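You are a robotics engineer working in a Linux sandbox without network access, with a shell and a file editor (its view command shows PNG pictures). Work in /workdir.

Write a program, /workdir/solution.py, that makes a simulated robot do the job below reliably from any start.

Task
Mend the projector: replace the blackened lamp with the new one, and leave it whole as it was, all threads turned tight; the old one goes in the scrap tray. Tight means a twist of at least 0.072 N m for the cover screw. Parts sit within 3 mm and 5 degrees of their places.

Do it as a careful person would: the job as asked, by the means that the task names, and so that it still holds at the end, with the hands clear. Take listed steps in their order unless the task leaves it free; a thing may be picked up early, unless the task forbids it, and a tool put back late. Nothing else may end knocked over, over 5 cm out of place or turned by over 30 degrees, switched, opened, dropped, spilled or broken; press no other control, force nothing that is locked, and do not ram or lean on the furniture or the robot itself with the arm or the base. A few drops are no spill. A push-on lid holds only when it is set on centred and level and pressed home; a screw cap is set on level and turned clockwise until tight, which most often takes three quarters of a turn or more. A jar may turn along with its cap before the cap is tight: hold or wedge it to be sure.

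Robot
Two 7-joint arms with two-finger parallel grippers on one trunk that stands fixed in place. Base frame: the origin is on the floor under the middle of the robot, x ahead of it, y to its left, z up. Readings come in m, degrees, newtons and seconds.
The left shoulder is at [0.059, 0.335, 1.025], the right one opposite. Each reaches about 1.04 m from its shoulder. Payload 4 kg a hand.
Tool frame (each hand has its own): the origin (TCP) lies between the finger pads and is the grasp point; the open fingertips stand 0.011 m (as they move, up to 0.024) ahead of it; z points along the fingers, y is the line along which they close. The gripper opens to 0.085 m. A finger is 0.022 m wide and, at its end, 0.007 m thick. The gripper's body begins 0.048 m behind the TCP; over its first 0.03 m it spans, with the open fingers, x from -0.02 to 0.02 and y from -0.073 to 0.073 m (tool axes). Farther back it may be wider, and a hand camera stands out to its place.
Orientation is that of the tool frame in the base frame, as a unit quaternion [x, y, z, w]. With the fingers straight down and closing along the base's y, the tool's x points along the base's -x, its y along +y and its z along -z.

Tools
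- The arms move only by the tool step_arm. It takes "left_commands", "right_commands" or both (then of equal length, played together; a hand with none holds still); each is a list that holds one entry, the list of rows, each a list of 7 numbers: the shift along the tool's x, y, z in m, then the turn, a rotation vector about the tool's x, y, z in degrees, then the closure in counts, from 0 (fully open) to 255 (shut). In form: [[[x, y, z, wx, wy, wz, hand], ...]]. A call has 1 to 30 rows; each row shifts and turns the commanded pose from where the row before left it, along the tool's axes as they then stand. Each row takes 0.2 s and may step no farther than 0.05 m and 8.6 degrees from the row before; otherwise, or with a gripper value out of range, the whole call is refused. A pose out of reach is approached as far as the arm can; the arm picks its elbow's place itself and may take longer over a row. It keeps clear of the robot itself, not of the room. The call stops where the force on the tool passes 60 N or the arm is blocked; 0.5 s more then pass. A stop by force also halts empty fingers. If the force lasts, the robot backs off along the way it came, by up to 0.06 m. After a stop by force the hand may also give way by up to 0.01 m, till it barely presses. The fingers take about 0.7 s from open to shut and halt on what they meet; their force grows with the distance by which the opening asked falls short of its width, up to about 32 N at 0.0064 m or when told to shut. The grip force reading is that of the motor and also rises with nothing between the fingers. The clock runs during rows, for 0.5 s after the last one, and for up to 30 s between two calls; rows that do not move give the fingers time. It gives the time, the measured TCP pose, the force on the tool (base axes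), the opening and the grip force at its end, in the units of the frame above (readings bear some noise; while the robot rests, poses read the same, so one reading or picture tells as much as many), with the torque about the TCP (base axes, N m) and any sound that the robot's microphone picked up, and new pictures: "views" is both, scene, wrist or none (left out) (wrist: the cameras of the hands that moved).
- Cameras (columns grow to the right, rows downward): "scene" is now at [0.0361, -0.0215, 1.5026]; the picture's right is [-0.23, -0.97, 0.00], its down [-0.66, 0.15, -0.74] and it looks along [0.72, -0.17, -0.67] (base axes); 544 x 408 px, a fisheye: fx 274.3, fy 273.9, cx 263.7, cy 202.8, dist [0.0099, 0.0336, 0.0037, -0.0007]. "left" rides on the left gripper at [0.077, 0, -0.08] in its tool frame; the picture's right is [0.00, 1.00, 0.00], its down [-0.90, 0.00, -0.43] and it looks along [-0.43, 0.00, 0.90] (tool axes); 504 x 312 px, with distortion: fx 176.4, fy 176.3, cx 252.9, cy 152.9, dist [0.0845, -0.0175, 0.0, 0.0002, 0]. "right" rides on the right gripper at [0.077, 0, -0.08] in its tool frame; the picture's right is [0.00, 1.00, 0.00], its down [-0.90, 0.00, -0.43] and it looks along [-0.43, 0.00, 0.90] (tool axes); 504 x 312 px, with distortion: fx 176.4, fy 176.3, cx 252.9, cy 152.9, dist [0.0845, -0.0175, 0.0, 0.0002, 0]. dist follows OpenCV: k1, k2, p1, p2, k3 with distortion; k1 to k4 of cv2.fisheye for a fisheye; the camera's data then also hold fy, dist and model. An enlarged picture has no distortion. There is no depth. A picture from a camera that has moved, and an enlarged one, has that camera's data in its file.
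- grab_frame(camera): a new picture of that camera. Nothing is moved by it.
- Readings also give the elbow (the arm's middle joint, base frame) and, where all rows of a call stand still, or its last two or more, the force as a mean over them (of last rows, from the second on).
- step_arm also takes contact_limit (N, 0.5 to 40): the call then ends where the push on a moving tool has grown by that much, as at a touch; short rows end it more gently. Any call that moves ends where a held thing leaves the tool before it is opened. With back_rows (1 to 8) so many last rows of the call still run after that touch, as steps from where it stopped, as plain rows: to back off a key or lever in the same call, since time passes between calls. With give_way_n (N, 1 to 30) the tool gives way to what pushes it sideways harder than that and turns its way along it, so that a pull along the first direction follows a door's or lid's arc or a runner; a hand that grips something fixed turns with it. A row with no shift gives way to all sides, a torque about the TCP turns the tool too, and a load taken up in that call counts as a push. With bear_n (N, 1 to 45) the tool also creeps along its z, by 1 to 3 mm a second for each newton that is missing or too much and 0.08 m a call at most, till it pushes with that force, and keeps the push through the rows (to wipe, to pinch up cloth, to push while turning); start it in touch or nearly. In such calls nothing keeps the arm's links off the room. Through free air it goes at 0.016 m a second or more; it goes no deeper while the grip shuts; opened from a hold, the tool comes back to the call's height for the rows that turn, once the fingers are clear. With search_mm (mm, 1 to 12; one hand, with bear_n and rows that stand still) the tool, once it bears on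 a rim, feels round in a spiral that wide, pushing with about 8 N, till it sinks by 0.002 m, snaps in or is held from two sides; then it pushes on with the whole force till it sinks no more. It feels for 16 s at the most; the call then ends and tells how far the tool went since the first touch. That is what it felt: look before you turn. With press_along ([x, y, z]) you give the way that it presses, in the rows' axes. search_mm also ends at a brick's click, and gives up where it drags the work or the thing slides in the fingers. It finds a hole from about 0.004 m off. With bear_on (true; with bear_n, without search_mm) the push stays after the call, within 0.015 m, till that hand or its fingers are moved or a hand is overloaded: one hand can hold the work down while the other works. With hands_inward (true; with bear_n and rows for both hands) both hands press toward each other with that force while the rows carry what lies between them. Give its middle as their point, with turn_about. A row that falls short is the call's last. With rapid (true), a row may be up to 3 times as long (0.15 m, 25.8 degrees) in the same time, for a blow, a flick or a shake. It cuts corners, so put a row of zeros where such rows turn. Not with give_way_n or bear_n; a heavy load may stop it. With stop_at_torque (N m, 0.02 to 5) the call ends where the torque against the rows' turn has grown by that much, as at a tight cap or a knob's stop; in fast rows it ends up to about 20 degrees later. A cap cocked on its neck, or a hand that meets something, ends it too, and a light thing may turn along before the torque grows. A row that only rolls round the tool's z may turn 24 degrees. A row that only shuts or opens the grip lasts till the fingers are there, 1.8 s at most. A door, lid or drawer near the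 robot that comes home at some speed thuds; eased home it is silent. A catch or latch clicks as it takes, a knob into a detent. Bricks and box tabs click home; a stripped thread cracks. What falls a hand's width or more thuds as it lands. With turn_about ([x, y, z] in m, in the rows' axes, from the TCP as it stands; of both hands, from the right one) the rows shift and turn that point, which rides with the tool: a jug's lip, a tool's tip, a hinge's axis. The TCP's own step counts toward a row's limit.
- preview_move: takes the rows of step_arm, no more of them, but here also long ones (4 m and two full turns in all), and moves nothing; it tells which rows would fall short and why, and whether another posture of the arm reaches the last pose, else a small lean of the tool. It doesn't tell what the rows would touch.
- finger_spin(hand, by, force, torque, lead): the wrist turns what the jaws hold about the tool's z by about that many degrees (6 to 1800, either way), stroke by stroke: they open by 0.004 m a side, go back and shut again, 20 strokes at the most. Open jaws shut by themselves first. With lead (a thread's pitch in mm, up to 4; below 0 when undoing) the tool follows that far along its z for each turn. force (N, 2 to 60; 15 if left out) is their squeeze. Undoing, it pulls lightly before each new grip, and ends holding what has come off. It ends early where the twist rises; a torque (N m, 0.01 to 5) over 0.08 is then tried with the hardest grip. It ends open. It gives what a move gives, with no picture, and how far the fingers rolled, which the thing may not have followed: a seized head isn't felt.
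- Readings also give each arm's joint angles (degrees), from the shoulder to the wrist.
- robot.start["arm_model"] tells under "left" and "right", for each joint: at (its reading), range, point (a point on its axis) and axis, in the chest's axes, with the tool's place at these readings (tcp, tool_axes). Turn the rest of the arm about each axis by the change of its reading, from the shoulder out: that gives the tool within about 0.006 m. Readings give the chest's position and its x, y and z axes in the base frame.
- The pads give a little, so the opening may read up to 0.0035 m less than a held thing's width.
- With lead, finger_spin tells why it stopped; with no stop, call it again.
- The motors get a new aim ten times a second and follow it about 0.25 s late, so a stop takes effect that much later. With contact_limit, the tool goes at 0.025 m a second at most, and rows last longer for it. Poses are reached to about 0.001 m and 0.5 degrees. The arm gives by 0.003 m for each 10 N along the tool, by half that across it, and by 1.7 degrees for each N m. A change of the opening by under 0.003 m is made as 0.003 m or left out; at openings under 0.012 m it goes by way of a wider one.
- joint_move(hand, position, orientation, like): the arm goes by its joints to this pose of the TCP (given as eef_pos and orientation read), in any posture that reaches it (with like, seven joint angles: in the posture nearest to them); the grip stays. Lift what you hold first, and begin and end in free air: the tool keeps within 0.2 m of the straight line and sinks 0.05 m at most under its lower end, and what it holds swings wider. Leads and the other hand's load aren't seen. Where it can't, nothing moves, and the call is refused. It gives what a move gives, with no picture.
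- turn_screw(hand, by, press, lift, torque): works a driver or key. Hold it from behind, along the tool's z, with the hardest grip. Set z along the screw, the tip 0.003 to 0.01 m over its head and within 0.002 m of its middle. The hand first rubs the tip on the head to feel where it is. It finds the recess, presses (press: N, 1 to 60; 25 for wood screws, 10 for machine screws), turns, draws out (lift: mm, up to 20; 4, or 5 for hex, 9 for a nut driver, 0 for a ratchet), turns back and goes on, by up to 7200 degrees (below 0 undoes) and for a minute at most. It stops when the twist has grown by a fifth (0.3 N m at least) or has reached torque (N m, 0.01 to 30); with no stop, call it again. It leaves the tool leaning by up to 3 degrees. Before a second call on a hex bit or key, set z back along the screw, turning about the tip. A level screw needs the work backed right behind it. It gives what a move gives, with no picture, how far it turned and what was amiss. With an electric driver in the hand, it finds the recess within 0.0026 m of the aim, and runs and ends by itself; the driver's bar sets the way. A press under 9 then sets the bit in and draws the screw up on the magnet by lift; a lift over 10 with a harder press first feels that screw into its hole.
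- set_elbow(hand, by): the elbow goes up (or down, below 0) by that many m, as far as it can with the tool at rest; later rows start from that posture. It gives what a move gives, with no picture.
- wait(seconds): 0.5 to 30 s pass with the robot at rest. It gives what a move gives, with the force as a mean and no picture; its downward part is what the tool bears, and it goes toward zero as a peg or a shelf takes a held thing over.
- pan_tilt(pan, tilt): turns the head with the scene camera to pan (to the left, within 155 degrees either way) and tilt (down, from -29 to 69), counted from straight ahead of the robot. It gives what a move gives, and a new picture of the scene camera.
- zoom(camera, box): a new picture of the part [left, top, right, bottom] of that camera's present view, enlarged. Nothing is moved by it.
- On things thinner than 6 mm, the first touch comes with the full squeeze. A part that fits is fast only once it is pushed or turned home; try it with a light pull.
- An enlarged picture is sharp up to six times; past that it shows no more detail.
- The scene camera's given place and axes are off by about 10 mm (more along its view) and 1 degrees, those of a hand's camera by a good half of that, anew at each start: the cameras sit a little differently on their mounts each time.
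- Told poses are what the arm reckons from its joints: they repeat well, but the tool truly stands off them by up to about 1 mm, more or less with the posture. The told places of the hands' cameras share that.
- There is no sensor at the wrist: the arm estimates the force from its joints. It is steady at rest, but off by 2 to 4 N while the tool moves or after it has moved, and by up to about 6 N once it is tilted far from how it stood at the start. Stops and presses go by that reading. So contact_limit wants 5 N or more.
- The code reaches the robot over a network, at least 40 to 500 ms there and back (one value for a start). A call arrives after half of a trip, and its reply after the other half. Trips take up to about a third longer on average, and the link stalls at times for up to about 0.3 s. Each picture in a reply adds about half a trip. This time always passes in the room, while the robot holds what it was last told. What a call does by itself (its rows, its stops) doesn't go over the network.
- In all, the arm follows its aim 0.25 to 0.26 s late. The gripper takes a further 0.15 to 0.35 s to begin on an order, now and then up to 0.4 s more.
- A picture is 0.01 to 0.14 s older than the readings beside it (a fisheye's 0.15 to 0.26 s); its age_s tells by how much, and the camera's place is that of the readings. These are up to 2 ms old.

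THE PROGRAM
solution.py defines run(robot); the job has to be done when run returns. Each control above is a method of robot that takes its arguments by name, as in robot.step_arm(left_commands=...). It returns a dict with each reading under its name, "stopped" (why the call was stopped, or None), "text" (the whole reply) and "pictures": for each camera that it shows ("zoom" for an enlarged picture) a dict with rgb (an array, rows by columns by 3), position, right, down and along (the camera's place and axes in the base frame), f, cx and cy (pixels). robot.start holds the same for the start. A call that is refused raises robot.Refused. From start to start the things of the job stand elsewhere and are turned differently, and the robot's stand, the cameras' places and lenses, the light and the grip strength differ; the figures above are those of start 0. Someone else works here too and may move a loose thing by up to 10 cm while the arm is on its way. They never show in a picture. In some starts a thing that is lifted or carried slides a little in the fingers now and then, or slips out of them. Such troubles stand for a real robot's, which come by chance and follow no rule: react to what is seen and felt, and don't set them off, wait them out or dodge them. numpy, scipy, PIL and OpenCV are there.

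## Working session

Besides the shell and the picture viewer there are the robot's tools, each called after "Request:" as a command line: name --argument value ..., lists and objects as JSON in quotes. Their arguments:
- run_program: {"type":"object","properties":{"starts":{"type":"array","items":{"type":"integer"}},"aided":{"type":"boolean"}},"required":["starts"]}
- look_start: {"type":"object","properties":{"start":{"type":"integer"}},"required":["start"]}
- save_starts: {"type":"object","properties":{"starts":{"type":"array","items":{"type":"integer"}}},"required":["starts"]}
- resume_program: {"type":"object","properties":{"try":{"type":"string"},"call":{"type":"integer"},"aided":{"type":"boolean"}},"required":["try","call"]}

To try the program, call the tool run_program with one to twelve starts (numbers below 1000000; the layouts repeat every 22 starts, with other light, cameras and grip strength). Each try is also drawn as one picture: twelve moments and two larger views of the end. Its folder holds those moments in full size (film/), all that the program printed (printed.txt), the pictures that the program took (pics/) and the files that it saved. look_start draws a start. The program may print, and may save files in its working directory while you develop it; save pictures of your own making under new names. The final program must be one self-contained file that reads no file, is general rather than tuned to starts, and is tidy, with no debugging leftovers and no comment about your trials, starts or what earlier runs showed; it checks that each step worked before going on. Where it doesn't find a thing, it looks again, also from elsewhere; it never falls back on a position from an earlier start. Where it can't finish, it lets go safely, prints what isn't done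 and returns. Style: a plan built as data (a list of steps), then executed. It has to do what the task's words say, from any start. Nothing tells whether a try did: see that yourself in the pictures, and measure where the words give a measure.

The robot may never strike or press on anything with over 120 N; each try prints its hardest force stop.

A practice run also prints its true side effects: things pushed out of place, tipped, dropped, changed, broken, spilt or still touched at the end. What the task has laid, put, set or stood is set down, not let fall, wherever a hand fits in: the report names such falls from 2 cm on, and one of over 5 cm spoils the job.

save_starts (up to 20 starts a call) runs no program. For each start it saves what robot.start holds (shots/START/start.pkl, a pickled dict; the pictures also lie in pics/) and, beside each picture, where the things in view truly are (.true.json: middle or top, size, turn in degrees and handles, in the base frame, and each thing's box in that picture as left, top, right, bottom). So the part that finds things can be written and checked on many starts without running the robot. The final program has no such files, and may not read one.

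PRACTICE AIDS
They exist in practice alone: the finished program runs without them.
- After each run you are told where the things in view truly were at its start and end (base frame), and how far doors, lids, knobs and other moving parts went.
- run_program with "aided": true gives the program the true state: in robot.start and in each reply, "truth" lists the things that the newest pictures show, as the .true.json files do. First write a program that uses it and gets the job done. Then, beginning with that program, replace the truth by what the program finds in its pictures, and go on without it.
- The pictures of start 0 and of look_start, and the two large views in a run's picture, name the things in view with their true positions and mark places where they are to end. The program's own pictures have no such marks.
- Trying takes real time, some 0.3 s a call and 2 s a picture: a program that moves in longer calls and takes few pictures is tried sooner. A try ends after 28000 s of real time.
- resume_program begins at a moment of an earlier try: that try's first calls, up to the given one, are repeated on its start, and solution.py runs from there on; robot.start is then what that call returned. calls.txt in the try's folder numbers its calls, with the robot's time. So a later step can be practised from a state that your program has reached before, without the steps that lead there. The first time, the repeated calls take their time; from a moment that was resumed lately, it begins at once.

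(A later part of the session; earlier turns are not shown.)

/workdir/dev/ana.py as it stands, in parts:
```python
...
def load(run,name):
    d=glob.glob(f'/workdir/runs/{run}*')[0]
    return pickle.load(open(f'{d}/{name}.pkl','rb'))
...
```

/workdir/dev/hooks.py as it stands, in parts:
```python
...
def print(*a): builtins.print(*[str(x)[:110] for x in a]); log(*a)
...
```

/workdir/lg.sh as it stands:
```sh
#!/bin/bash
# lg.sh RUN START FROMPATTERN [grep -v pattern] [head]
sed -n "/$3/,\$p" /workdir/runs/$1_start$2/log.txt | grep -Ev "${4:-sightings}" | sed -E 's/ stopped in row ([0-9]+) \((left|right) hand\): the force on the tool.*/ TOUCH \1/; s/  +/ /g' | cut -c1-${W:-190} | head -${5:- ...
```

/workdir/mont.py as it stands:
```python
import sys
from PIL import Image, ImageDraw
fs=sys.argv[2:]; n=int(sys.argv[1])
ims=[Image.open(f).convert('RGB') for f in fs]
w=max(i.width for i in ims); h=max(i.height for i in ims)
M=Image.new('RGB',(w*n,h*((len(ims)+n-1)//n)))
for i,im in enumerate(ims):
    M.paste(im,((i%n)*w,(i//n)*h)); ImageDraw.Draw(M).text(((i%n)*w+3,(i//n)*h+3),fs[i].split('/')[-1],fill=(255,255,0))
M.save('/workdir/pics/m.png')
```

```bash
cd /workdir && grep -H -A3 "touched" runs/047_*/log.txt | grep -v examine | grep -v seat | sed -E 's/runs.047_//; s/log.txt//; s/  +/ /g' | cut -c1-170 | grep -E "touched|home" | head -80
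```

```text
start0/: 790 c403 touched [-0.4 0.3 -1.2] right [ 0.6436 -0.0016 0.8527] tilt 10 posture [ 0.669 57.529 70.067 -73.173]
start0/- 791 c404 home [-0.1 0.3 -1.3]
start0/: 852 c439 touched [-0.4 0.5 -0.3] left [ 0.6453 -0.0031 0.8739] tilt 5 posture [ 0.67 55.626 70.466 -22.267]
start0/- 853 c440 home [-0.3 0.4 -0.3]
start0/: 908 c473 touched [0.2 0.5 3.6] left [ 0.6463 -0.004 0.8732] tilt 1 posture [ 0.7 61.612 82.914 -51.676]
start1/: 1032 c558 touched [0.2 0.2 0. ] left [0.56 0.3914 0.8533] tilt 15 posture [ 0.474 33.841 38.626 -76.855]
start1/- 1034 c559 home [0.3 0.1 0. ]
start1/: 1085 c593 touched [-0.2 -0.6 0.2] left [0.5622 0.3881 0.8745] tilt 0 posture [ 0.528 35.974 54.352 -55.621]
start1/- 1086 c594 home [ 0.1 -0.7 0.1]
start1/: 1141 c627 touched [-0.4 0.2 -0.2] left [0.5627 0.3892 0.8697] tilt 0 posture [ 0.529 36.632 54.272 110.756]
start1/- 1143 c628 home [-0.2 -0.1 -0.3]
start12/: 846 c484 touched [ 0.3 0.1 -0.7] right [ 0.5946 -0.0193 0.8533] tilt 0 posture [ 0.634 51.669 66.497 -105.74 ]
start12/- 847 c485 home [ 0.4 0.2 -0.7]
start12/: 903 c520 touched [ 0.3 -0.2 -0.1] left [ 0.5954 -0.0182 0.8732] tilt 0 posture [ 0.662 54.208 73.817 -58.163]
start12/- 905 c521 home [ 0.5 -0.4 -0.2]
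start12/: 956 c554 touched [ 0.1 -0.4 0. ] left [ 0.5948 -0.0204 0.8762] tilt 1 posture [ 0.663 54.119 74.214 108.167]
start12/- 957 c555 home [ 0.2 -0.4 -0.1]
start13/: 879 c456 touched [ 0.3 -0.4 -0.4] left [0.6876 0.093 0.8552] tilt 5 posture [ 0.665 56.374 68.233 -29.376]
start13/- 880 c457 home [ 0.5 -0.5 -0.4]
start13/: 929 c488 touched [ 0.3 -0.2 -0.8] left [0.6884 0.0927 0.8742] tilt 5 posture [ 0.669 55.493 70.707 -29.187]
start13/- 931 c489 home [ 0.5 -0.2 -0.8]
start13/: 985 c522 touched [0. 0.4 0.1] left [0.6875 0.0926 0.8701] tilt 0 posture [ 0.69 59.654 79.09 -56.06 ]
start13/- 986 c523 home [ 0.1 0.2 -0.2]
start18/: 856 c472 touched [0.2 0.1 0.5] right [0.6005 0.0863 0.8525] tilt 0 posture [ 0.7 63.474 80.793 -102.174]
start18/- 857 c473 home [0.3 0.2 0.5]
start18/: 915 c508 touched [-0.6 -0.3 -0.4] left [0.6017 0.0864 0.8728] tilt 0 posture [ 0.62 47.718 66.884 -25.548]
start18/- 916 c509 home [-0. -0.5 -0.5]
start18/: 968 c542 touched [ 0.4 -0.6 -0.1] left [0.6018 0.086 0.8687] tilt 1 posture [ 0.616 47.588 65.361 -54.241]
start18/- 970 c543 home [ 0.5 -0.8 -0.1]
start21/: 962 c533 touched [ 0.2 0.3 -0. ] right [0.6835 0.0777 0.8514] tilt 25 posture [ 0.703 66.659 71.893 78.711]
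start21/- 963 c534 home [ 0.5 0.6 -0. ]
start21/: 1022 c573 touched [ 0.2 0.2 -0.1] left [0.6834 0.0836 0.8734] tilt 0 posture [ 0.691 59.593 79.784 -62.743]
start21/- 1024 c574 home [ 0.2 0.2 -0.2]
start21/: 1075 c607 touched [-0.1 -0.5 0.1] left [0.6842 0.0829 0.8697] tilt 1 posture [ 0.694 60.686 81.041 100.53 ]
start21/- 1076 c608 home [-0.1 -0.5 -0.1]
start3/: 758 c411 touched [0.4 0.4 0.6] right [ 0.6267 -0.0166 0.8534] tilt 20 posture [ 0.599 48.642 50.49 69.933]
start3/- 759 c412 home [0.8 0.6 0.6]
start3/: 808 c446 touched [0.5 0.4 0.5] right [ 0.6273 -0.0126 0.8734] tilt 0 posture [ 0.671 55.8 75.34 47.936]
start3/- 810 c447 home [0.7 0.4 0.5]
start3/: 868 c481 touched [ 0.4 -0. -0. ] left [ 0.6283 -0.0129 0.8689] tilt 0 posture [ 0.684 58.572 77.74 94.044]
start3/- 869 c482 home [ 0.5 -0.2 -0. ]
start5/: 729 c411 touched [-0. -0.7 0. ] right [ 0.6381 -0.0228 0.852 ] tilt 10 posture [ 0.666 57.256 72.104 -91.986]
start5/- 730 c412 home [ 0.3 -0.5 0. ]
start5/: 779 c446 touched [-0.4 0.1 0.1] right [ 0.6399 -0.0242 0.8737] tilt 0 posture [ 0.678 56.994 77.004 -99.092]
start5/- 781 c447 home [-0.1 0.1 0. ]
start5/: 825 c477 touched [-0.2 0.6 3. ] right [ 0.6395 -0.0255 0.872 ] tilt 0 posture [ 0.678 57.262 77.368 52.296]
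start5/- 826 c478 home [0.2 0.6 0. ]
start8/: 826 c438 touched [ 0.3 0.1 -0. ] right [0.5837 0.0054 0.8519] tilt 1 posture [ 0.642 52.89 68.381 -95.852]
start8/- 828 c439 home [ 0.7 0.4 -0. ]
start8/: 888 c474 touched [ 0.2 -0.2 -0.4] left [0.5859 0.0048 0.8729] tilt 0 posture [ 0.641 50.791 69.659 -17.14 ]
start8/- 890 c475 home [ 0.7 -0.5 -0.5]
start8/: 943 c508 touched [-0.2 -0.2 0.3] left [0.5852 0.004 0.8698] tilt 1 posture [ 0.638 50.667 68.578 -45.98 ]
start8/- 944 c509 home [ 0. -0.3 0.1]
```

```bash
cd /workdir && python3 mont.py 2 runs/047_start0/v064_grip.jpg runs/047_start0/v066_grip.jpg runs/047_start0/v067_grip.jpg runs/047_start0/v069_seat.jpg; python3 - <<'E'
import pickle
for n in ('v064_grip','v066_grip','v067_grip','v068_projector'):
    d=pickle.load(open('/workdir/runs/047_start0/%s.pkl'%n,'rb'))
    T=d['truth']
    print(n,[(k,[(t['centre'],t['yaw'],t['tilt']) for t in v]) for k,v in T.items() if k in('lamp cover','cover screw','heat shield','projector','lamp')])
E
```

```text
v064_grip [('projector', [([0.638, 0.055, 0.81], -82.0, 0)]), ('lamp', [([0.646, -0.004, 0.835], 117.0, 0)]), ('heat shield', [([0.646, -0.004, 0.84], -132.0, 0)]), ('lamp cover', [([0.584, 0.466, 0.866], -83.0, 0)]), ('cover screw', [([0.604, 0.433, 0.906], 44.0, 0), ([0.565, 0.501, 0.906], 33.0, 0)])]
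v066_grip [('projector', [([0.638, 0.055, 0.81], -82.0, 0)]), ('lamp', [([0.646, -0.004, 0.835], 117.0, 0)]), ('heat shield', [([0.646, -0.004, 0.84], -132.0, 0)]), ('lamp cover', [([0.647, -0.004, 0.928], -81.0, 0)]), ('cover screw', [([0.668, -0.037, 0.968], 46.0, 0), ([0.627, 0.03, 0.968], 35.0, 0)])]
v067_grip [('projector', [([0.641, 0.055, 0.81], -84.0, 0)]), ('lamp', [([0.648, -0.004, 0.835], 118.0, 0)]), ('heat shield', [([0.647, -0.004, 0.84], -138.0, 0)]), ('lamp cover', [([0.646, -0.004, 0.848], -82.0, 0)]), ('cover screw', [([0.655, -0.047, 0.892], -105.0, 68), ([0.626, 0.029, 0.887], 26.0, 0)])]
v068_projector [('projector', [([0.641, 0.055, 0.81], -84.0, 0)]), ('lamp', [([0.648, -0.004, 0.835], 118.0, 0)]), ('heat shield', [([0.647, -0.004, 0.84], -138.0, 0)]), ('lamp cover', [([0.647, -0.004, 0.843], -84.0, 0)]), ('cover screw', [([0.654, -0.046, 0.887], -107.0, 68), ([0.629, 0.03, 0.885], 23.0, 0)])]
```

View /workdir/pics/m.png

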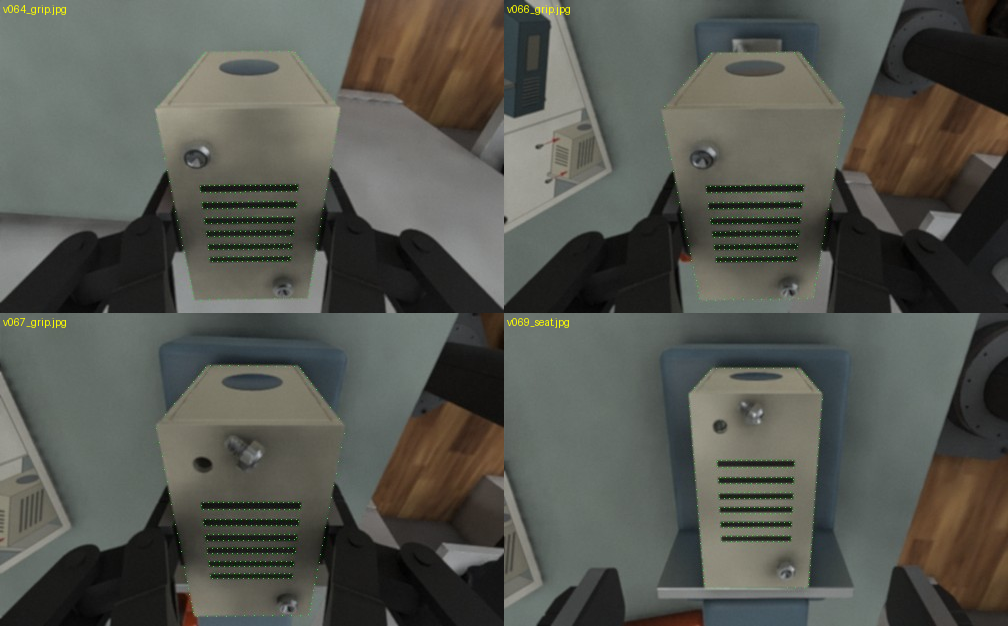

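```bash
cd /workdir && cat dev/tour.py; W=200 ./lg.sh 047 2 'STEP 4' 'xxxx' 70 | cut -c1-210
```

```text
exec(open('/workdir/dev/off.py').read())
exec(compile(open('/workdir/src/40_bench.py').read(),'b','exec')); exec(compile(open('/workdir/src/50_job.py').read(),'j','exec'))
class Fake:
    start=pickle.load(open('/workdir/shots/0/start.pkl','rb'))
def load_tour(f):
    T=pickle.load(open(f,'rb'))
    for t in T:
        vs=[]
        for d in t['views']:
            v=View(d['pic'],d['hand'],inverse(d['hand'])@d['camera']); v.raw=d['pic']['rgb']; v.in_the_way=[(fingers(0.085),v.hand)]; vs.append(v)
        t['views']=vs
    truth={}
    for t in T: truth.update(t['truth'])
    return T,truth
def true_proj(truth):
    c=truth['lamp cover'][0]; return frame([*c['centre'][:2],.8072])@turn(c['yaw']*Z)
def load_snap(f):
    import io
    job=Job(Fake); PARTS=['projector','leaflet','tray','driver','new_lamp','old_lamp','shield','cover']
    class U(pickle.Unpickler):
        def persistent_load(s,n): return Fake if n=='robot' else job.arms[int(n[3])] if n.startswith('arm') else globals()[n] if n.startswith('BY_') else getattr(job,n)
    d=U(open(f,'rb')).load(); vars(job).update(d['job']); job.head.mount=d['head']
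    for s,v in zip(job.screws,d['screws']): vars(s).update(v)
    for a,v in zip(job.arms,d['arms']): vars(a).update(v)
    for n,v in d['parts'].items(): vars(getattr(job,n)).update(v)
    return job
 409 c220 STEP 4 break the cover screws loose real 527
 409 c220 plan projector cost 1.9 left [0.6385 0.1239 0.9459] tilt 10 posture [ 0.642 44.528 73.931 -77.393]
 417 c224 examine left projector v038 score 0.99 [0.6105 0.0916 0.8068] d 0.23 err [ 0.3 0.4 -0.4] yaw -76.2/-76.0 tilt 0.0/0
 417 c225 slots 0 v039 score 0.84 bearing 14.2 off [-0.3 0.6] true [14.0] [(-76.0, 0, 0.887, [0.2, 0.2])]
 417 c225 plan projector cost 1.0 left [0.5752 0.1868 0.9458] tilt 10 posture [ 0.559 32.341 61.606 -68.707]
 422 c229 examine left projector v040 score 0.99 [0.6103 0.0921 0.8069] d 0.23 err [ 0. 0.8 -0.3] yaw -76.1/-76.0 tilt 0.0/0
 422 c230 slots 1 v041 score 0.87 bearing 13.9 off [ 0.1 -0.5] true [14.0] [(-76.0, 0, 0.887, [0.1, -0.9])]
 422 c230 plan screwdriver cost 0.5 left [ 0.6534 -0.0783 0.7795] tilt 20 posture [ 0.67 65.339 57.692 -72.269]
 428 c234 examine left screwdriver v042 score 0.78 [ 0.6549 -0.1548 0.7557] d 0.21 err [-0.2 1.3 -0.1] yaw 90.1/-89.0 tilt 83.5/0
 444 c244 taken screwdriver w 0.0356 g 30.2 j [18.1, 62.3, -27.5, 45.2, 7.6, 65.3, 57.9]
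 444 c245 grip screwdriver v043 sc 0.89 moved [0.4 1.3 0.1] turn [-0. -0.1 0.8] w 0.0356 new err [-0.8 0.6 -0.9] yaw 89.5/-90.0 tilt 83.5/0
 444 c245 swing left 0 radial -26 gate 2 merit 48 entry -1 start -97 angle 55 w 0.0356 tilt 64
 448 c246 REFUSED joint_move it found no way there; nothing moved
 450 c247 JOINT_MOVE [19.1, 56.2, -31.9, 23.6, -1.6, 84.7, 47.2]
 450 c247 TROUBLE the screwdriver slipped out of the fingers ['drive_screws', 'drive', 'turn_joints', 'joint_move', 'read']
 453 c249 STEP 4 break the cover screws loose real 563
 460 c252 ELBOW [-6.1, 51.4, -40.1, 86.7, -7.6, 27.1, 65.5] [13.0, 44.4, -5.3, 87.5, -53.2, 38.2, 99.0] None
 460 c253 examine left screwdriver v044 score 0.35 [ 0.6869 -0.2204 0.7551] d 0.32 err [ -9.1 -45.5 1.3] yaw 68.8/-117.0 tilt 83.5/100
 460 c254 examine left screwdriver v045 score 0.29 [ 0.6886 -0.2218 0.7549] d 0.32 err [ -8. -46.6 1.1] yaw 69.6/-117.0 tilt 83.5/100
 467 c261 sightings screwdriver 3.9s v046 [(0.91, [0.715, -0.13, 0.761]), (0.76, [0.734, -0.095, 0.761]), (0.58, [0.644, 0.414, 0.761])] no truth
 476 c264 examine right screwdriver v047 score 0.79 [ 0.7013 -0.1751 0.7551] d 0.25 err [4.7 0.1 1.3] yaw 69.7/-117.0 tilt 83.5/100
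 476 c265 examine right screwdriver v048 score 0.78 [ 0.7009 -0.1763 0.7567] d 0.25 err [ 4. -1.1 2.9] yaw 69.9/-117.0 tilt 83.5/100
 476 c265 TROUBLE no hand can take the screwdriver to its place ['drive_screws', 'put_driver_back', 'carry', 'take', 'seize', 'ap', 'approach', 'p', 'plan', 'cheapest']
 481 c267 STEP 4 break the cover screws loose real 590
 481 c267 TROUBLE no hand can take the screwdriver to its place ['drive_screws', 'put_driver_back', 'carry', 'take', 'seize', 'ap', 'approach', 'p', 'plan', 'cheapest']
 481 c267 STEP 4 break the cover screws loose real 590
 481 c267 TROUBLE no hand can take the screwdriver to its place ['drive_screws', 'put_driver_back', 'carry', 'take', 'seize', 'ap', 'approach', 'p', 'plan', 'cheapest']
 481 c267 Could not break the cover screws loose: no hand can take the screwdriver to its place.
 481 c267 Could not put away what is held: no hand can take the screwdriver to its place.
 484 c268 Not done: break the cover screws loose; undo the first screw; undo the second screw; take the cover off; take the heat shield off; put the blackened lamp in the scrap tray; fit the new lamp;
 484 c268 END real 593
```

```bash
cd /workdir && W=220 ./lg.sh 047 20 'STEP 5' 'xxxx' 60; ls runs/047_start20/snap*
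```

```text
 556 c281 STEP 5 undo the first screw real 675
 556 c281 plan projector cost 1.5 right [ 0.7266 -0.1511 0.9062] tilt 0 posture [ 0.718 63.998 91.139 0. ]
 563 c285 examine right projector v052 score 0.97 [ 0.7039 -0.1196 0.8064] d 0.23 err [-1.7 -1.4 -0.8] yaw -77.8/-78.0 tilt 0.0/0
 572 c288 right 19 {'contact_limit': 6} [0.7138, -0.1353, 0.9071] F [-0.4, 0.2, -0.4] T 0.18 w 0.0 g 17.0 j [18, 61, 6, 32, -5, 87, 1] TOUCH 18
 580 c292 right 19 {'contact_limit': 6} [0.7266, -0.1521, 0.9111] F [-3.6, 1.9, 0.6] T 0.04 w 0.0 g 21.7 j [16, 64, 6, 25, -5, 92, 2] TOUCH 16
 702 c333 right 19 {'contact_limit': 6} [0.7267, -0.1516, 0.9142] F [0.0, 1.1, 1.5] T 0.11 w 0.0 g 17.3 j [11, 65, -21, 24, 19, 93, -4] TOUCH 12
 707 c336 spin 0 1 7 height 3.1 hold True seated 4.0
 707 c336 STEP 6 undo the second screw real 838
 707 c336 plan projector cost 0.5 right [ 0.6815 -0.0871 0.9064] tilt 0 posture [ 0.697 58.12 84.283 0. ]
 712 c340 examine right projector v053 score 0.98 [ 0.7045 -0.1197 0.807 ] d 0.23 err [-0.2 -1.3 -0.2] yaw -78.6/-78.0 tilt 0.0/0
 721 c343 TROUBLE the cover is not where it was seen ['undo_screw', 'spin', 'feel']
 729 c347 STEP 6 undo the second screw real 858
 729 c347 plan projector cost 0.5 right [ 0.6826 -0.0868 0.907 ] tilt 0 posture [ 0.698 58.353 84.667 0. ]
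 732 c350 examine right projector v054 score 0.97 [ 0.7038 -0.1184 0.807 ] d 0.23 err [-0.8 -0. -0.2] yaw -78.7/-78.0 tilt 0.0/0
 740 c353 right 19 {'contact_limit': 6} [0.694, -0.1026, 0.9069] F [-2.5, 0.2, -0.1] T -0.04 w 0.0 g 17.1 j [15, 60, -19, 34, 16, 87, -4] TOUCH 19
 748 c357 right 19 {'contact_limit': 6} [0.6811, -0.0855, 0.9111] F [-0.5, 1.7, 1.3] T 0.02 w 0.0 g 20.8 j [16, 59, -19, 38, 16, 85, -6] TOUCH 14
 867 c398 right 19 {'contact_limit': 6} [0.6822, -0.0859, 0.914] F [-1.4, -0.7, -2.0] T -0.1 w 0.0 g 16.7 j [10, 63, -45, 37, 39, 89, -14] TOUCH 14
 872 c401 spin 1 1 7 height 2.9 hold True seated 4.2
 872 c401 STEP 7 take the cover off real 1028
 879 c405 spots v055 [[0.76, 0.38], [0.59, 0.37], [0.64, 0.39], [0.69, 0.39], [0.67, 0.35], [0.58, 0.32], [0.72, 0.34], [0.56, 0.27], [0.76, 0.31]]
 879 c405 TROUBLE no hand can take the cover to its place ['lift_cover', 'set_aside', 'carry', 'take', 'seize', 'ap', 'approach', 'p', 'plan', 'cheapest']
 879 c405 STEP 7 take the cover off real 1034
 881 c407 spots v056 [[0.76, 0.38], [0.59, 0.37], [0.64, 0.39], [0.69, 0.39], [0.67, 0.35], [0.58, 0.32], [0.72, 0.34], [0.56, 0.27], [0.76, 0.31]]
 881 c407 TROUBLE no hand can take the cover to its place ['lift_cover', 'set_aside', 'carry', 'take', 'seize', 'ap', 'approach', 'p', 'plan', 'cheapest']
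 881 c407 STEP 7 take the cover off real 1036
 884 c409 spots v057 [[0.76, 0.38], [0.59, 0.37], [0.64, 0.39], [0.69, 0.39], [0.67, 0.35], [0.58, 0.32], [0.72, 0.34], [0.56, 0.27]]
 884 c409 TROUBLE no hand can take the cover to its place ['lift_cover', 'set_aside', 'carry', 'take', 'seize', 'ap', 'approach', 'p', 'plan', 'cheapest']
 884 c409 STEP 7 take the cover off real 1039
 886 c411 spots v058 [[0.76, 0.38], [0.59, 0.37], [0.64, 0.39], [0.69, 0.39], [0.67, 0.35], [0.58, 0.32], [0.72, 0.34], [0.56, 0.27], [0.76, 0.31]]
 886 c411 TROUBLE no hand can take the cover to its place ['lift_cover', 'set_aside', 'carry', 'take', 'seize', 'ap', 'approach', 'p', 'plan', 'cheapest']
 886 c411 Could not take the cover off: no hand can take the cover to its place.
 886 c411 Not done: take the cover off; take the heat shield off; put the blackened lamp in the scrap tray; fit the new lamp; put the heat shield back; put the cover back; run the first screw in; run the second screw in;
 886 c411 END real 1041
runs/047_start20/snap_00_c0.pkl
runs/047_start20/snap_01_c8.pkl
runs/047_start20/snap_02_c61.pkl
runs/047_start20/snap_03_c117.pkl
runs/047_start20/snap_03_c61.pkl
runs/047_start20/snap_04_c174.pkl
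runs/047_start20/snap_05_c281.pkl
runs/047_start20/snap_06_c336.pkl
runs/047_start20/snap_06_c347.pkl
runs/047_start20/snap_07_c401.pkl
runs/047_start20/snap_07_c405.pkl
runs/047_start20/snap_07_c407.pkl
runs/047_start20/snap_07_c409.pkl
runs/047_start20/snap_trouble_c113.pkl
runs/047_start20/snap_trouble_c343.pkl
runs/047_start20/snap_trouble_c405.pkl
runs/047_start20/snap_trouble_c407.pkl
runs/047_start20/snap_trouble_c409.pkl
runs/047_start20/snap_trouble_c411.pkl
```

```bash
cd /workdir && python3 mont.py 2 runs/047_start20/v055_spots.jpg runs/047_start2/v046_wide.jpg runs/047_start2/v048_screwdriver.jpg runs/047_start2/v042_screwdriver.jpg; W=220 ./lg.sh 047 20 'STEP 2' 'xxxx' 40 | grep -v examine; W=200 ./lg.sh 047 19 'STEP 4' 'xxxx' 70 | grep -v "examine.*projector" | cut -c1-210
```

```text
 106 c61 STEP 2 slide the projector within reach real 229
 106 c61 STEP 3 stand the new lamp within reach real 229
 114 c65 spots v016 [[0.61, -0.43], [0.66, -0.44], [0.55, 0.09], [0.55, 0.14], [0.6, -0.38]]
 114 c65 plan new lamp cost 2.0 right [ 0.8361 -0.3148 0.7697] tilt 25 posture [ 0.649 63.895 35.048 -16.024]
 142 c78 taken new lamp w 0.0248 g 26.8 j [9.5, 57.9, 17.2, 54.6, -14.1, 44.4, -2.9]
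 142 c79 grip new lamp v018 sc 0.83 moved [-0.2 0.6 1.3] turn [-0. -0. 0.] w 0.0248 new err [-0.1 -0.6 -0.6] yaw -7.4/-98.0 tilt 89.9/90
 152 c84 grip new lamp v019 sc 0.92 moved [ 0. -0.2 -0.3] turn [ 0. -0.2 0.2] w 0.0248 new err [-0.4 -0.2 -0.7] yaw 59.7/-30.0 tilt 90.5/91
 168 c91 right 30 {'contact_limit': 6} [0.6063, -0.4353, 0.7779] F [-5.2, 0.0, 0.7] T -0.14 w 0.0248 g 26.5 j [-32, 51, -13, 89, -24, 40, 103] TOUCH 17
 183 c100 spots v021 [[0.55, 0.09], [0.55, 0.14], [0.59, -0.37]]
 183 c100 plan new lamp cost 0.6 right [ 0.6184 -0.415 0.7762] tilt 45 posture [ 0.68 73.373 93.353 -137.401]
 196 c104 ELBOW [22.0, 69.5, 41.9, 46.6, 0.5, 93.8, -116.8] [14.5, 66.2, 17.3, 46.0, 20.3, 95.6, -127.0] None
 210 c113 TROUBLE the fingers did not get the new lamp ['stand_ready', 'move_to_free_spot', 'carry', 'take', 'seize']
 218 c117 STEP 3 stand the new lamp within reach real 327
 229 c121 spots v023 [[0.59, -0.45], [0.55, 0.09], [0.6, -0.39], [0.55, 0.14]]
 229 c121 plan new lamp cost 0.8 right [ 0.6186 -0.4144 0.7763] tilt 45 posture [ 0.68 73.433 93.486 -137.403]
 260 c138 sightings new lamp 4.0s v027 [(0.73, [0.664, -0.439, 0.753]), (0.57, [0.172, -0.191, 0.753]), (0.56, [0.67, -0.252, 0.754])] err [ 3. -5.1 -6.6] yaw 48.6/-30.0 tilt 90.0/90
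 275 c142 plan new lamp cost 2.7 right [ 0.6701 -0.4155 0.7759] tilt 40 posture [ 0.715 79.342 98.651 -129.128]
 300 c156 taken new lamp w 0.0252 g 26.4 j [10.3, 73.3, 17.1, 25.9, 17.5, 103.5, -120.7]
 300 c157 grip new lamp v031 sc 0.83 moved [ 0. -0.6 -0. ] turn [ 0.1 -0. -2.4] w 0.0252 new err [-0.3 0. -0.5] yaw 62.3/-28.0 tilt 89.9/90
 313 c162 grip new lamp v032 sc 0.80 moved [-0.2 0.1 0.3] turn [0. 0. 0.3] w 0.0248 new err [-0.3 -0.5 0.4] yaw -90.2/150.0 tilt 0.7/1
 329 c169 right 30 {'contact_limit': 6} [0.5875, -0.4329, 0.7978] F [-1.1, 1.1, -1.1] T 0.0 w 0.0248 g 26.8 j [7, 59, -12, 85, 62, 73, 34] TOUCH 17
 337 c174 STEP 4 break the cover screws loose real 430
 337 c174 plan projector cost 1.5 right [ 0.6895 -0.1911 0.9445] tilt 10 posture [ 0.642 44.789 68.207 36.739]
 344 c179 slots 0 v035 score 0.85 bearing 11.8 off [-0.1 0.3] true [12.0] [(-78.0, 0, 0.887, [0.4, 0.6])]
 344 c179 plan projector cost 1.1 right [ 0.6442 -0.1265 0.9438] tilt 10 posture [ 0.615 40.585 63.466 29.646]
 350 c184 slots 1 v037 score 0.87 bearing 12.0 off [ 0.2 -0.6] true [12.0] [(-78.0, 0, 0.887, [0.8, 0.2])]
 350 c184 plan screwdriver cost 0.5 right [ 0.6733 -0.2841 0.7796] tilt 20 posture [ 0.646 61.742 69.1 -118.756]
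 103 c60 STEP 4 break the cover screws loose real 258
 103 c60 plan projector cost 1.4 right [ 0.5826 -0.1237 0.9461] tilt 10 posture [ 0.592 36.884 66.835 77.15 ]
 111 c65 slots 0 v017 score 0.86 bearing 69.1 off [0.2 0.4] true [69.0] [(-111.0, 0, 0.887, [0.5, 0.2])]
 111 c65 plan projector cost 1.1 right [ 0.5807 -0.0448 0.9471] tilt 10 posture [ 0.616 40.395 68.813 68.845]
 117 c70 slots 1 v019 score 0.87 bearing 68.2 off [-0.1 -0.7] true [69.0] [(-111.0, 0, 0.887, [0.1, -0.6])]
 117 c70 plan screwdriver cost 0.7 right [ 0.6691 -0.1644 0.7795] tilt 20 posture [ 0.672 65.715 75.532 -121.13 ]
 128 c74 examine right screwdriver v020 score 0.76 [ 0.669 -0.241 0.7553] d 0.21 err [-0.4 1. -0.6] yaw 89.2/-90.0 tilt 83.5/0
 145 c84 taken screwdriver w 0.0356 g 38.7 j [31.6, 61.2, 23.3, 44.6, -1.2, 83.6, -108.9]
 145 c85 grip screwdriver v021 sc 0.86 moved [ 0.2 1.2 -0.6] turn [-0.1 0.1 0.7] w 0.0356 new err [-0.4 0.6 -0.4] yaw 88.5/-91.0 tilt 83.6/0
 145 c85 swing right 0 radial 27 gate 2 merit 50 entry 3 start -42 angle 55 w 0.0356 tilt 63
 150 c86 REFUSED joint_move it found no way there; nothing moved
 153 c87 JOINT_MOVE [20.6, 58.9, 27.0, 8.5, -31.3, 107.6, -99.6]
 155 c88 JOINT_MOVE [14.0, 56.6, 14.2, 22.2, -46.2, 83.3, -92.5]
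 158 c89 JOINT_MOVE [6.5, 54.7, -3.3, 34.7, -56.8, 59.1, -86.3]
 160 c90 JOINT_MOVE [-1.3, 52.8, -21.6, 47.4, -66.6, 34.7, -80.2]
 162 c91 JOINT_MOVE [-8.9, 50.8, -39.3, 60.1, -75.6, 10.5, -75.1]
 164 c92 JOINT_MOVE [-16.1, 48.0, -55.4, 73.4, -86.1, -12.8, -69.9]
 167 c93 JOINT_MOVE [-23.9, 45.1, -72.5, 86.6, -98.5, -36.2, -62.0]
 169 c94 JOINT_MOVE [-32.4, 42.7, -91.6, 99.2, -110.2, -61.1, -53.1]
 177 c99 grip screwdriver v023 sc 0.79 moved [-1.7 -0.3 2.9] turn [-0.1 -2.1 -0.3] w 0.0353 new err [ 1.4 -1.7 1.3] yaw -42.8/142.0 tilt 2.2/84
 188 c105 right 11 {'contact_limit': 5} [0.5666, -0.0549, 0.969] F [-3.5, -2.4, 1.6] T 0.5 w 0.0353 g 39.0 j [36, 53, -38, 81, -97, -100, -134] TOUCH 9
 194 c106 right 28 {'bear_n': 6.4} [0.5669, -0.0549, 0.9689] F [-2.6, -1.2, 4.9] T 0.25 w 0.0353 g 39.0 j [36, 53, -38, 81, -97, -100, -135] 
 200 c107 right 23 {'bear_n': 6.4} [0.5633, -0.0659, 0.9688] F [0.0, 1.8, 4.8] T -0.16 w 0.0353 g 38.4 j [8, 35, -45, 129, -49, -59, -141] 
 201 c108 right 3 {} [0.5632, -0.0657, 0.9684] F [-0.6, 0.3, 4.2] T -0.19 w 0.0353 g 38.0 j [12, 35, -44, 127, -56, -62, -140] 
 203 c109 right 7 {'contact_limit': 30} [0.5632, -0.0658, 0.9776] F [-0.2, 0.9, 0.4] T -0.27 w 0.0353 g 38.7 j [12, 34, -44, 126, -58, -60, -139] 
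 208 c113 grip screwdriver v024 sc 0.82 moved [ 0.9 -0.2 -1.7] turn [-0. 0.3 -0.1] w 0.0353 new err [ 0.5 -0. 0.4] yaw 2.5/-178.0 tilt 26.4/56
 208 c113 swing right 1 radial 34 gate 2 merit 49 entry 10 start 47 angle 55 w 0.0353 tilt 61
 214 c115 JOINT_MOVE [-32.3, 42.9, -91.6, 98.9, -110.5, -61.2, -52.7]
 221 c120 grip screwdriver v026 sc 0.87 moved [-0.6 0. 1.2] turn [ 0. 0. -0.] w 0.0353 new err [1. 2.1 0.9] yaw 46.9/-128.0 tilt 0.3/82
 232 c126 right 11 {'contact_limit': 5} [0.5672, 0.005, 0.967] F [2.0, 2.0, 1.1] T 0.15 w 0.0353 g 39.5 j [-20, 51, -67, 122, -26, -34, -113] TOUCH 9
 238 c127 right 28 {'bear_n': 5.6} [0.5671, 0.0048, 0.967] F [2.7, 2.4, 4.5] T 0.16 w 0.0353 g 39.1 j [-20, 51, -67, 122, -26, -34, -113] 
 243 c128 right 23 {'bear_n': 5.6} [0.5786, 0.0001, 0.966] F [1.2, 2.3, 5.4] T 0.59 w 0.0353 g 38.6 j [-22, 68, -65, 74, -6, 54, -90] 
 245 c129 right 3 {} [0.5773, 0.0002, 0.9661] F [-0.5, 2.7, 4.9] T 0.41 w 0.0353 g 38.4 j [-24, 66, -65, 81, -7, 47, -92] 
 247 c130 right 7 {'contact_limit': 30} [0.5785, 0.0003, 0.9779] F [3.6, 1.1, 0.6] T 0.58 w 0.0353 g 38.6 j [-24, 64, -65, 80, -8, 47, -92] 
 255 c133 taken screwdriver w 0.0353 g 38.8 j [-1.9, 39.0, -70.9, 94.0, -106.3, -63.8, -78.7]
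 255 c134 grip screwdriver v027 sc 0.82 moved [ 0.5 -0.6 -0.7] turn [ 0. -0.3 -0.3] w 0.0353 new err [ 0.6 -0.2 0.5] yaw 9.6/-170.0 tilt 26.0/57
 258 c135 REFUSED joint_move it found no way there; nothing moved
 261 c136 JOINT_MOVE [-4.1, 34.1, -63.1, 90.7, -95.7, -46.1, -47.4]
 264 c137 JOINT_MOVE [-5.4, 31.1, -54.2, 89.9, -81.2, -27.3, -20.5]
 267 c138 JOINT_MOVE [-8.0, 29.1, -47.9, 89.1, -64.9, -10.0, 5.9]
 270 c139 JOINT_MOVE [-10.1, 26.8, -40.6, 87.9, -52.5, 8.3, 36.0]
 273 c140 JOINT_MOVE [-14.2, 25.3, -36.3, 86.9, -36.5, 25.5, 63.7]
 276 c141 JOINT_MOVE [-17.2, 23.2, -30.6, 85.9, -21.6, 42.9, 91.4]
 278 c142 JOINT_MOVE [-20.8, 21.2, -25.5, 85.1, -7.2, 60.2, 119.6]
 281 c143 JOINT_MOVE [-23.2, 19.3, -18.7, 83.8, 6.6, 78.3, 148.4]
 292 c148 grip screwdriver v028 sc 0.89 moved [ 0.3 0. -0.3] turn [ 0. -0.5 -0.4] w 0.0344 new err [-0.3 0.1 -1. ] yaw 89.5/-91.0 tilt 83.1/8
 309 c155 right 30 {'contact_limit': 6} [0.6705, -0.162, 0.7782] F [-0.7, 1.4, -1.9] T 0.03 w 0.0339 g 38.6 j [35, 69, 31, 47, -8, 77, -110] TOUCH 23
 316 c160 examine right screwdriver v029 score 0.61 [ 0.6713 -0.2402 0.7552] d 0.21 err [-0.9 0.9 -1.6] yaw 89.0/-91.0 tilt 83.5/3
 316 c160 plan projector cost 1.2 right [ 0.5445 -0.0161 0.9477] tilt 10 posture [ 0.629 42.333 76.311 -101.11 ]
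 323 c165 slots 0 v031 score 0.86 bearing 69.1 off [-0. 0.5] true [69.0] [(-111.0, 0, 0.887, [0.9, -0.1])]
 323 c165 plan projector cost 1.0 right [0.5311 0.0521 0.9477] tilt 10 posture [ 0.649 45.565 77.78 -91.579]
 329 c170 slots 1 v033 score 0.86 bearing 13.2 off [-0.3 -0.6] true [12.0] [(-78.0, 0, 0.887, [0.5, -1.5])]
 329 c170 plan screwdriver cost 0.8 right [ 0.6726 -0.1619 0.7781] tilt 20 posture [ 0.677 66.664 76.585 -121.222]
 336 c174 examine right screwdriver v034 score 0.63 [ 0.671 -0.2396 0.7548] d 0.21 err [-1.2 1.5 -2. ] yaw 89.0/-91.0 tilt 83.5/3
 353 c184 taken screwdriver w 0.0356 g 38.6 j [33.3, 61.9, 28.8, 44.1, -6.2, 83.9, -107.1]
 353 c185 grip screwdriver v035 sc 0.86 moved [ 0.7 -1.7 0.6] turn [-0.2 -1.1 -2. ] w 0.0356 new err [-0.3 0.9 -1.4] yaw 90.8/-89.0 tilt 82.4/3
 353 c185 swing right 0 radial 28 gate 2 merit 48 entry 3 start -48 angle 58 w 0.0356 tilt 62
 358 c186 REFUSED joint_move it found no way there; nothing moved
 362 c187 JOINT_MOVE [18.1, 62.3, -4.5, 1.2, -1.7, 109.8, -102.8]
 364 c188 JOINT_MOVE [10.4, 59.5, -20.3, 16.3, -14.2, 84.0, -96.0]
 366 c189 JOINT_MOVE [7.9, 59.6, -25.5, 19.3, -20.4, 75.6, -93.5]
 366 c189 TROUBLE the screwdriver slipped out of the fingers ['drive_screws', 'drive', 'turn_joints', 'joint_move', 'read']
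 369 c191 STEP 4 break the cover screws loose real 543
 382 c196 examine left screwdriver v036 score 0.09 [0.7849 0.006 0.7547] d 0.29 err [ -4.1 -271.9 6.9] yaw -1.1/61.0 tilt 83.5/0
```

View /workdir/pics/m.png

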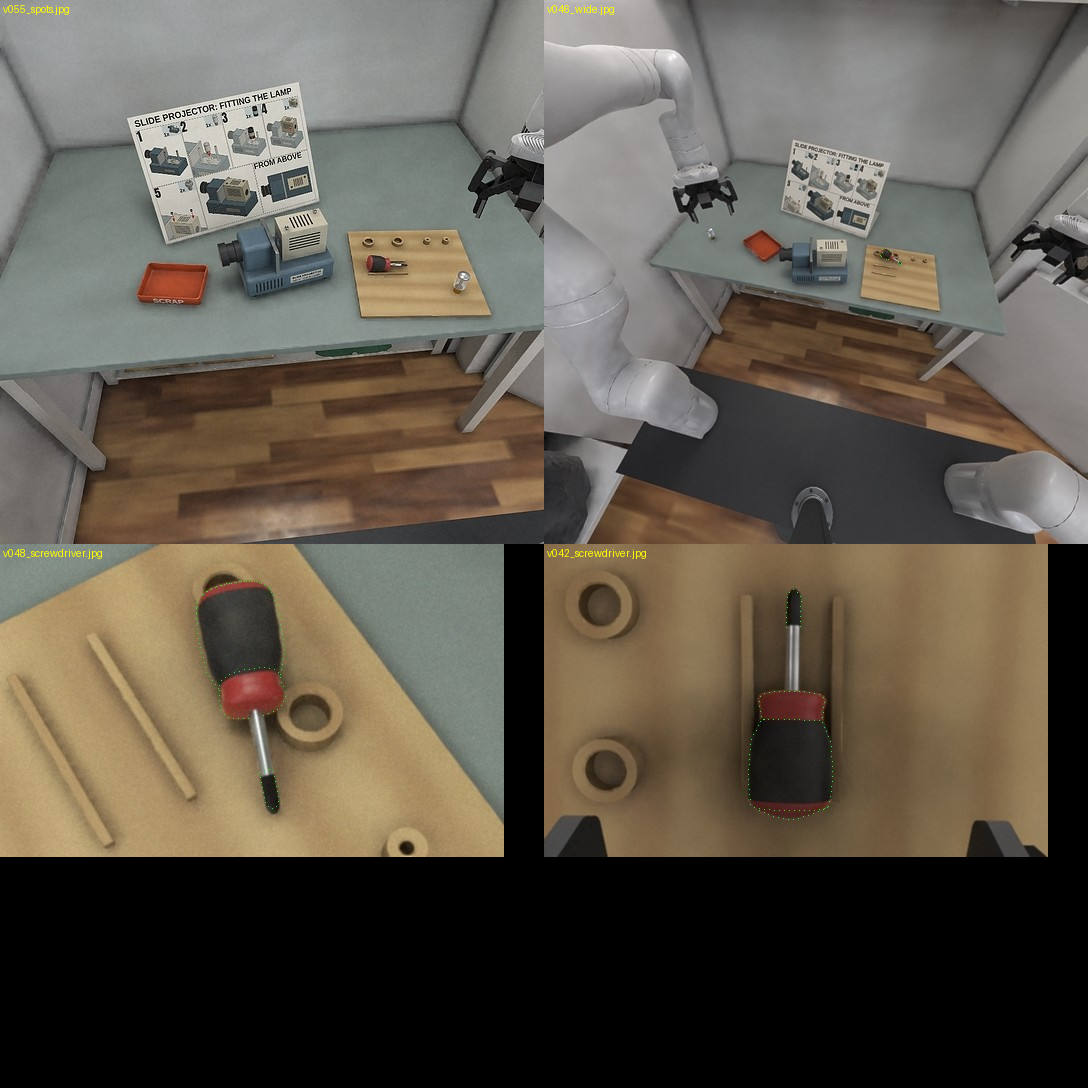

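```bash
cd /workdir && grep -B14 -A12 "held fast" runs/047_start5/log.txt | sed -E 's/  +/ /g' | cut -c1-230; echo; grep -B16 -A16 "no place for" runs/047_start2/log.txt | sed -E 's/  +/ /g' | cut -c1-200
```

```text
 1191 c664 examine left projector v081 score 0.99 [ 0.6397 -0.0238 0.8065] d 0.23 err [-0.3 1.7 -0.7] yaw -100.6/-101.0 tilt 0.0/0
 1191 c665 slots 1 v082 score 0.88 bearing 52.8 off [-0.6 -1. ] true [53.0] [(-127.0, 0, 0.887, [0.3, -1.8])]
 1191 c665 STEP 15 tighten the cover screws real 1441
 1191 c665 plan projector cost 1.1 left [ 0.5849 -0.0624 0.9417] tilt 10 posture [ 0.656 47.317 70.746 41.902]
 1196 c669 examine left projector v083 score 0.99 [ 0.64 -0.0239 0.8065] d 0.23 err [-0.1 1.6 -0.7] yaw -100.6/-101.0 tilt 0.0/0
 1196 c670 slots 0 v084 score 0.87 bearing 42.7 off [-0.3 0.3] true [43.0] [(43.0, 0, 0.887, [0.0, -0.5])]
 1196 c670 plan projector cost 1.0 left [ 0.5713 -0.0014 0.9417] tilt 10 posture [ 0.619 41.441 66.699 55.267]
 1200 c674 examine left projector v085 score 0.98 [ 0.6399 -0.0238 0.8065] d 0.23 err [-0.1 1.6 -0.7] yaw -100.6/-101.0 tilt 0.0/0
 1200 c675 slots 1 v086 score 0.88 bearing 53.0 off [-0.5 -0.9] true [53.0] [(-127.0, 0, 0.887, [0.1, -1.8])]
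 1200 c675 plan screwdriver cost 2.5 right [ 0.7067 -0.1606 0.7773] tilt 5 posture [ 0.682 66.119 71.33 -111.272]
 1217 c681 ELBOW [29.7, 64.5, 45.7, 40.7, -35.4, 85.4, -94.5] [22.3, 61.1, 18.5, 40.3, -11.4, 81.2, -103.5] None
 1217 c682 examine right screwdriver v087 score 0.85 [ 0.7034 -0.2348 0.7565] d 0.20 err [0.3 1.2 0.5] yaw 87.7/-92.0 tilt 83.8/0
 1230 c690 right 9 {'contact_limit': 30} [0.7075, -0.16, 0.8049] F [-0.1, 0.6, -1.0] T -0.05 w 0.0 g 32.6 j [23, 64, 18, 45, -12, 73, -103] stopped in row 9 (right hand): the held thing left the tool; the comma 
 1231 c691 right 6 {'contact_limit': 10} [0.7087, -0.1587, 0.8046] F [-0.2, 0.9, 0.6] T -0.19 w 0.0 g 30.0 j [23, 64, 18, 45, -12, 74, -103] stopped in row 4 (right hand): the force on the tool changed by as muc 
 1231 c691 TROUBLE the screwdriver is still held fast ['drive_screws', 'take_driver', 'take']
 1237 c695 STEP 15 tighten the cover screws real 1470
 1237 c695 plan projector cost 1.1 right [ 0.6143 -0.0161 0.9436] tilt 10 posture [ 0.68 51.731 84.128 -95.778]
 1240 c698 examine right projector v088 score 0.99 [ 0.64 -0.0239 0.8065] d 0.23 err [-0.1 1.6 -0.7] yaw -100.6/-101.0 tilt 0.0/0
 1240 c699 slots 0 v089 score 0.88 bearing 42.9 off [-0.5 0.3] true [43.0] [(43.0, 0, 0.887, [-0.1, -0.5])]
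 1240 c699 plan projector cost 1.0 right [0.5796 0.0381 0.9436] tilt 10 posture [ 0.659 47.763 75.886 -72.26 ]
 1245 c703 examine right projector v090 score 0.99 [ 0.6398 -0.0243 0.8065] d 0.23 err [-0.4 1.2 -0.7] yaw -100.5/-101.0 tilt 0.0/0
 1245 c704 slots 1 v091 score 0.87 bearing 52.5 off [-0.6 -0.8] true [53.0] [(-127.0, 0, 0.887, [0.3, -1.4])]
 1245 c704 plan screwdriver cost 2.5 right [ 0.7064 -0.1607 0.7776] tilt 5 posture [ 0.682 66.035 71.266 -111.189]
 1250 c708 examine right screwdriver v092 score 0.78 [ 0.7032 -0.2331 0.7571] d 0.19 err [1.7 1. 1.1] yaw 89.4/-93.0 tilt 83.8/22
 1262 c715 taken screwdriver w 0.0357 g 40.3 j [22.9, 60.7, 18.8, 41.4, -11.2, 80.7, -102.0]
 1262 c716 grip screwdriver v093 sc 0.88 moved [-0.1 0.2 0.8] turn [ 0. 0.7 -0.1] w 0.0357 new err [ 1.6 0.4 -1.4] yaw 89.6/-93.0 tilt 84.8/22
 1262 c716 swing right 0 radial 25 gate 2 merit 48 entry 0 start 41 angle -55 w 0.0357 tilt 79

 217 c120 JOINT_MOVE [11.0, 27.6, -13.9, 80.2, -14.6, 44.7, 81.1]
 219 c121 JOINT_MOVE [4.0, 25.7, -15.1, 80.4, -10.2, 52.1, 94.2]
 220 c122 JOINT_MOVE [-2.5, 23.9, -15.7, 80.4, -5.8, 59.8, 107.4]
 222 c123 JOINT_MOVE [-9.3, 21.9, -16.1, 81.4, -2.2, 66.3, 121.4]
 224 c124 JOINT_MOVE [-15.4, 20.4, -16.1, 82.4, 1.6, 72.7, 135.4]
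 225 c125 JOINT_MOVE [-21.2, 18.9, -15.9, 83.9, 5.6, 78.2, 149.6]
 237 c129 ELBOW [21.9, 67.0, 49.6, 61.7, -1.9, 80.6, -111.4] [9.1, 60.6, 16.1, 60.8, 25.6, 84.2, -128.9] None
 238 c131 grip new lamp v024 sc 0.90 moved [-0.1 -0.1 0.1] turn [ 0. -1.1 -0.1] w 0.016 new err [-0.1 -0.1 -1.7] yaw 119.8/18.0 tilt 91.0/96
 255 c138 left 30 {'contact_limit': 6} [0.5859, 0.495, 0.7665] F [1.3, 0.1, -0.9] T 0.26 w 0.0156 g 29.8 j [10, 70, 16, 60, 25, 79, -134] stopped in row 29 (left hand): the force on the tool changed b
 261 c143 examine left new lamp v025 score 0.87 [0.5801 0.5051 0.752 ] d 0.21 err [-0.4 -0.4 -0. ] yaw 120.5/30.0 tilt 90.0/90
 273 c148 spots v026 [[0.66, 0.61], [0.71, 0.6], [0.6, 0.63], [0.55, 0.63], [0.67, 0.56], [0.72, 0.55], [0.56, 0.44], [0.54, 0.34]]
 273 c148 plan new lamp cost 3.5 left [0.556 0.546 0.7684] tilt 35 posture [ 0.546 55.302 55.913 -131.127]
 281 c151 ELBOW [-64.6, 55.4, -42.6, 82.1, -1.1, 54.7, 95.9] [-53.1, 49.1, -19.3, 82.7, -23.7, 57.9, 112.9] None
 281 c152 examine left new lamp v027 score 0.80 [0.58 0.505 0.7525] d 0.21 err [-0.4 -0.4 0.5] yaw 120.5/30.0 tilt 90.0/90
 296 c162 taken new lamp w 0.0248 g 29.9 j [-53.0, 49.1, -19.0, 82.5, -23.8, 58.5, 113.4]
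 296 c163 grip new lamp v028 sc 0.82 moved [ 0.2 0.5 -0.1] turn [0. 2.6 0.2] w 0.0248 new err [-1. -0.1 -0.6] yaw 120.4/31.0 tilt 92.7/90
 296 c163 TROUBLE no place for the new lamp ['stand_ready', 'move_to_free_spot', 'carry', 'put', 'plan', 'cheapest']
 301 c165 STEP 3 stand the new lamp within reach real 420
 305 c168 spots v029 [[0.57, 0.58], [0.62, 0.6], [0.57, 0.53], [0.62, 0.55], [0.54, 0.63], [0.57, 0.48], [0.67, 0.54], [0.54, 0.34], [0.55, 0.43], [0.73, 0.54], [0.61, 0.5]]
 305 c168 taken new lamp w 0.0248 g 29.6 j [-32.5, 21.5, -33.0, 83.1, 12.1, 79.3, 143.2]
 305 c169 grip new lamp v030 sc 0.81 moved [ 0. -0.1 0. ] turn [0. 0.4 0.1] w 0.0248 new err [-0.1 -0.3 -1.1] yaw 35.8/-6.0 tilt 58.2/55
 320 c174 grip new lamp v031 sc 0.86 moved [ 0.1 0.1 -0.1] turn [0. 0.1 0.2] w 0.0248 new err [-0.2 -0.7 -1.4] yaw -90.2/-174.0 tilt 90.0/87
 336 c181 left 30 {'contact_limit': 6} [0.5663, 0.5618, 0.7699] F [0.5, -0.4, 0.6] T -0.09 w 0.0248 g 29.7 j [11, 54, 30, 95, 15, 31, -96] stopped in row 26 (left hand): the force on the tool changed 
 342 c186 examine left new lamp v032 score 0.75 [0.5663 0.6093 0.7508] d 0.21 err [-0.5 0.8 -1.4] yaw -89.5/180.0 tilt 90.4/90
 353 c191 spots v033 [[0.67, 0.61], [0.72, 0.58], [0.67, 0.56], [0.56, 0.48], [0.54, 0.34], [0.55, 0.43], [0.63, 0.52], [0.73, 0.53]]
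 353 c191 plan new lamp cost 0.6 left [0.5667 0.5582 0.7656] tilt 45 posture [ 0.511 56.664 52.326 140.544]
 363 c195 examine left new lamp v034 score 0.82 [0.5664 0.6087 0.7522] d 0.22 err [-0.5 0.2 0. ] yaw -89.8/180.0 tilt 90.4/90
 378 c205 taken new lamp w 0.0248 g 29.6 j [19.4, 50.7, 34.3, 94.2, 29.5, 41.9, -109.1]
 378 c206 grip new lamp v035 sc 0.83 moved [-0.2 -0.1 0.4] turn [0. 0.7 0.8] w 0.0248 new err [-1. -0.4 -0.8] yaw -90.4/179.0 tilt 91.1/90
 390 c211 grip new lamp v036 sc 0.88 moved [-1.1 -0.3 1.7] turn [ 0. -4.3 -1. ] w 0.0248 new err [-0.2 1.5 0.5] yaw 90.7/63.0 tilt 4.4/5
 402 c215 left 30 {'contact_limit': 6} [0.6705, 0.5906, 0.7921] F [0.8, 0.4, 0.5] T 0.2 w 0.0248 g 30.0 j [-6, 62, -2, 68, 53, 59, 63] stopped in row 29 (left hand): the force on the tool changed by a
 409 c220 examine left new lamp v037 score 0.81 [0.671 0.6045 0.7404] d 0.19 err [0. 0.5 0.9] yaw 90.1/63.0 tilt 0.0/0
 409 c220 STEP 4 break the cover screws loose real 527
```

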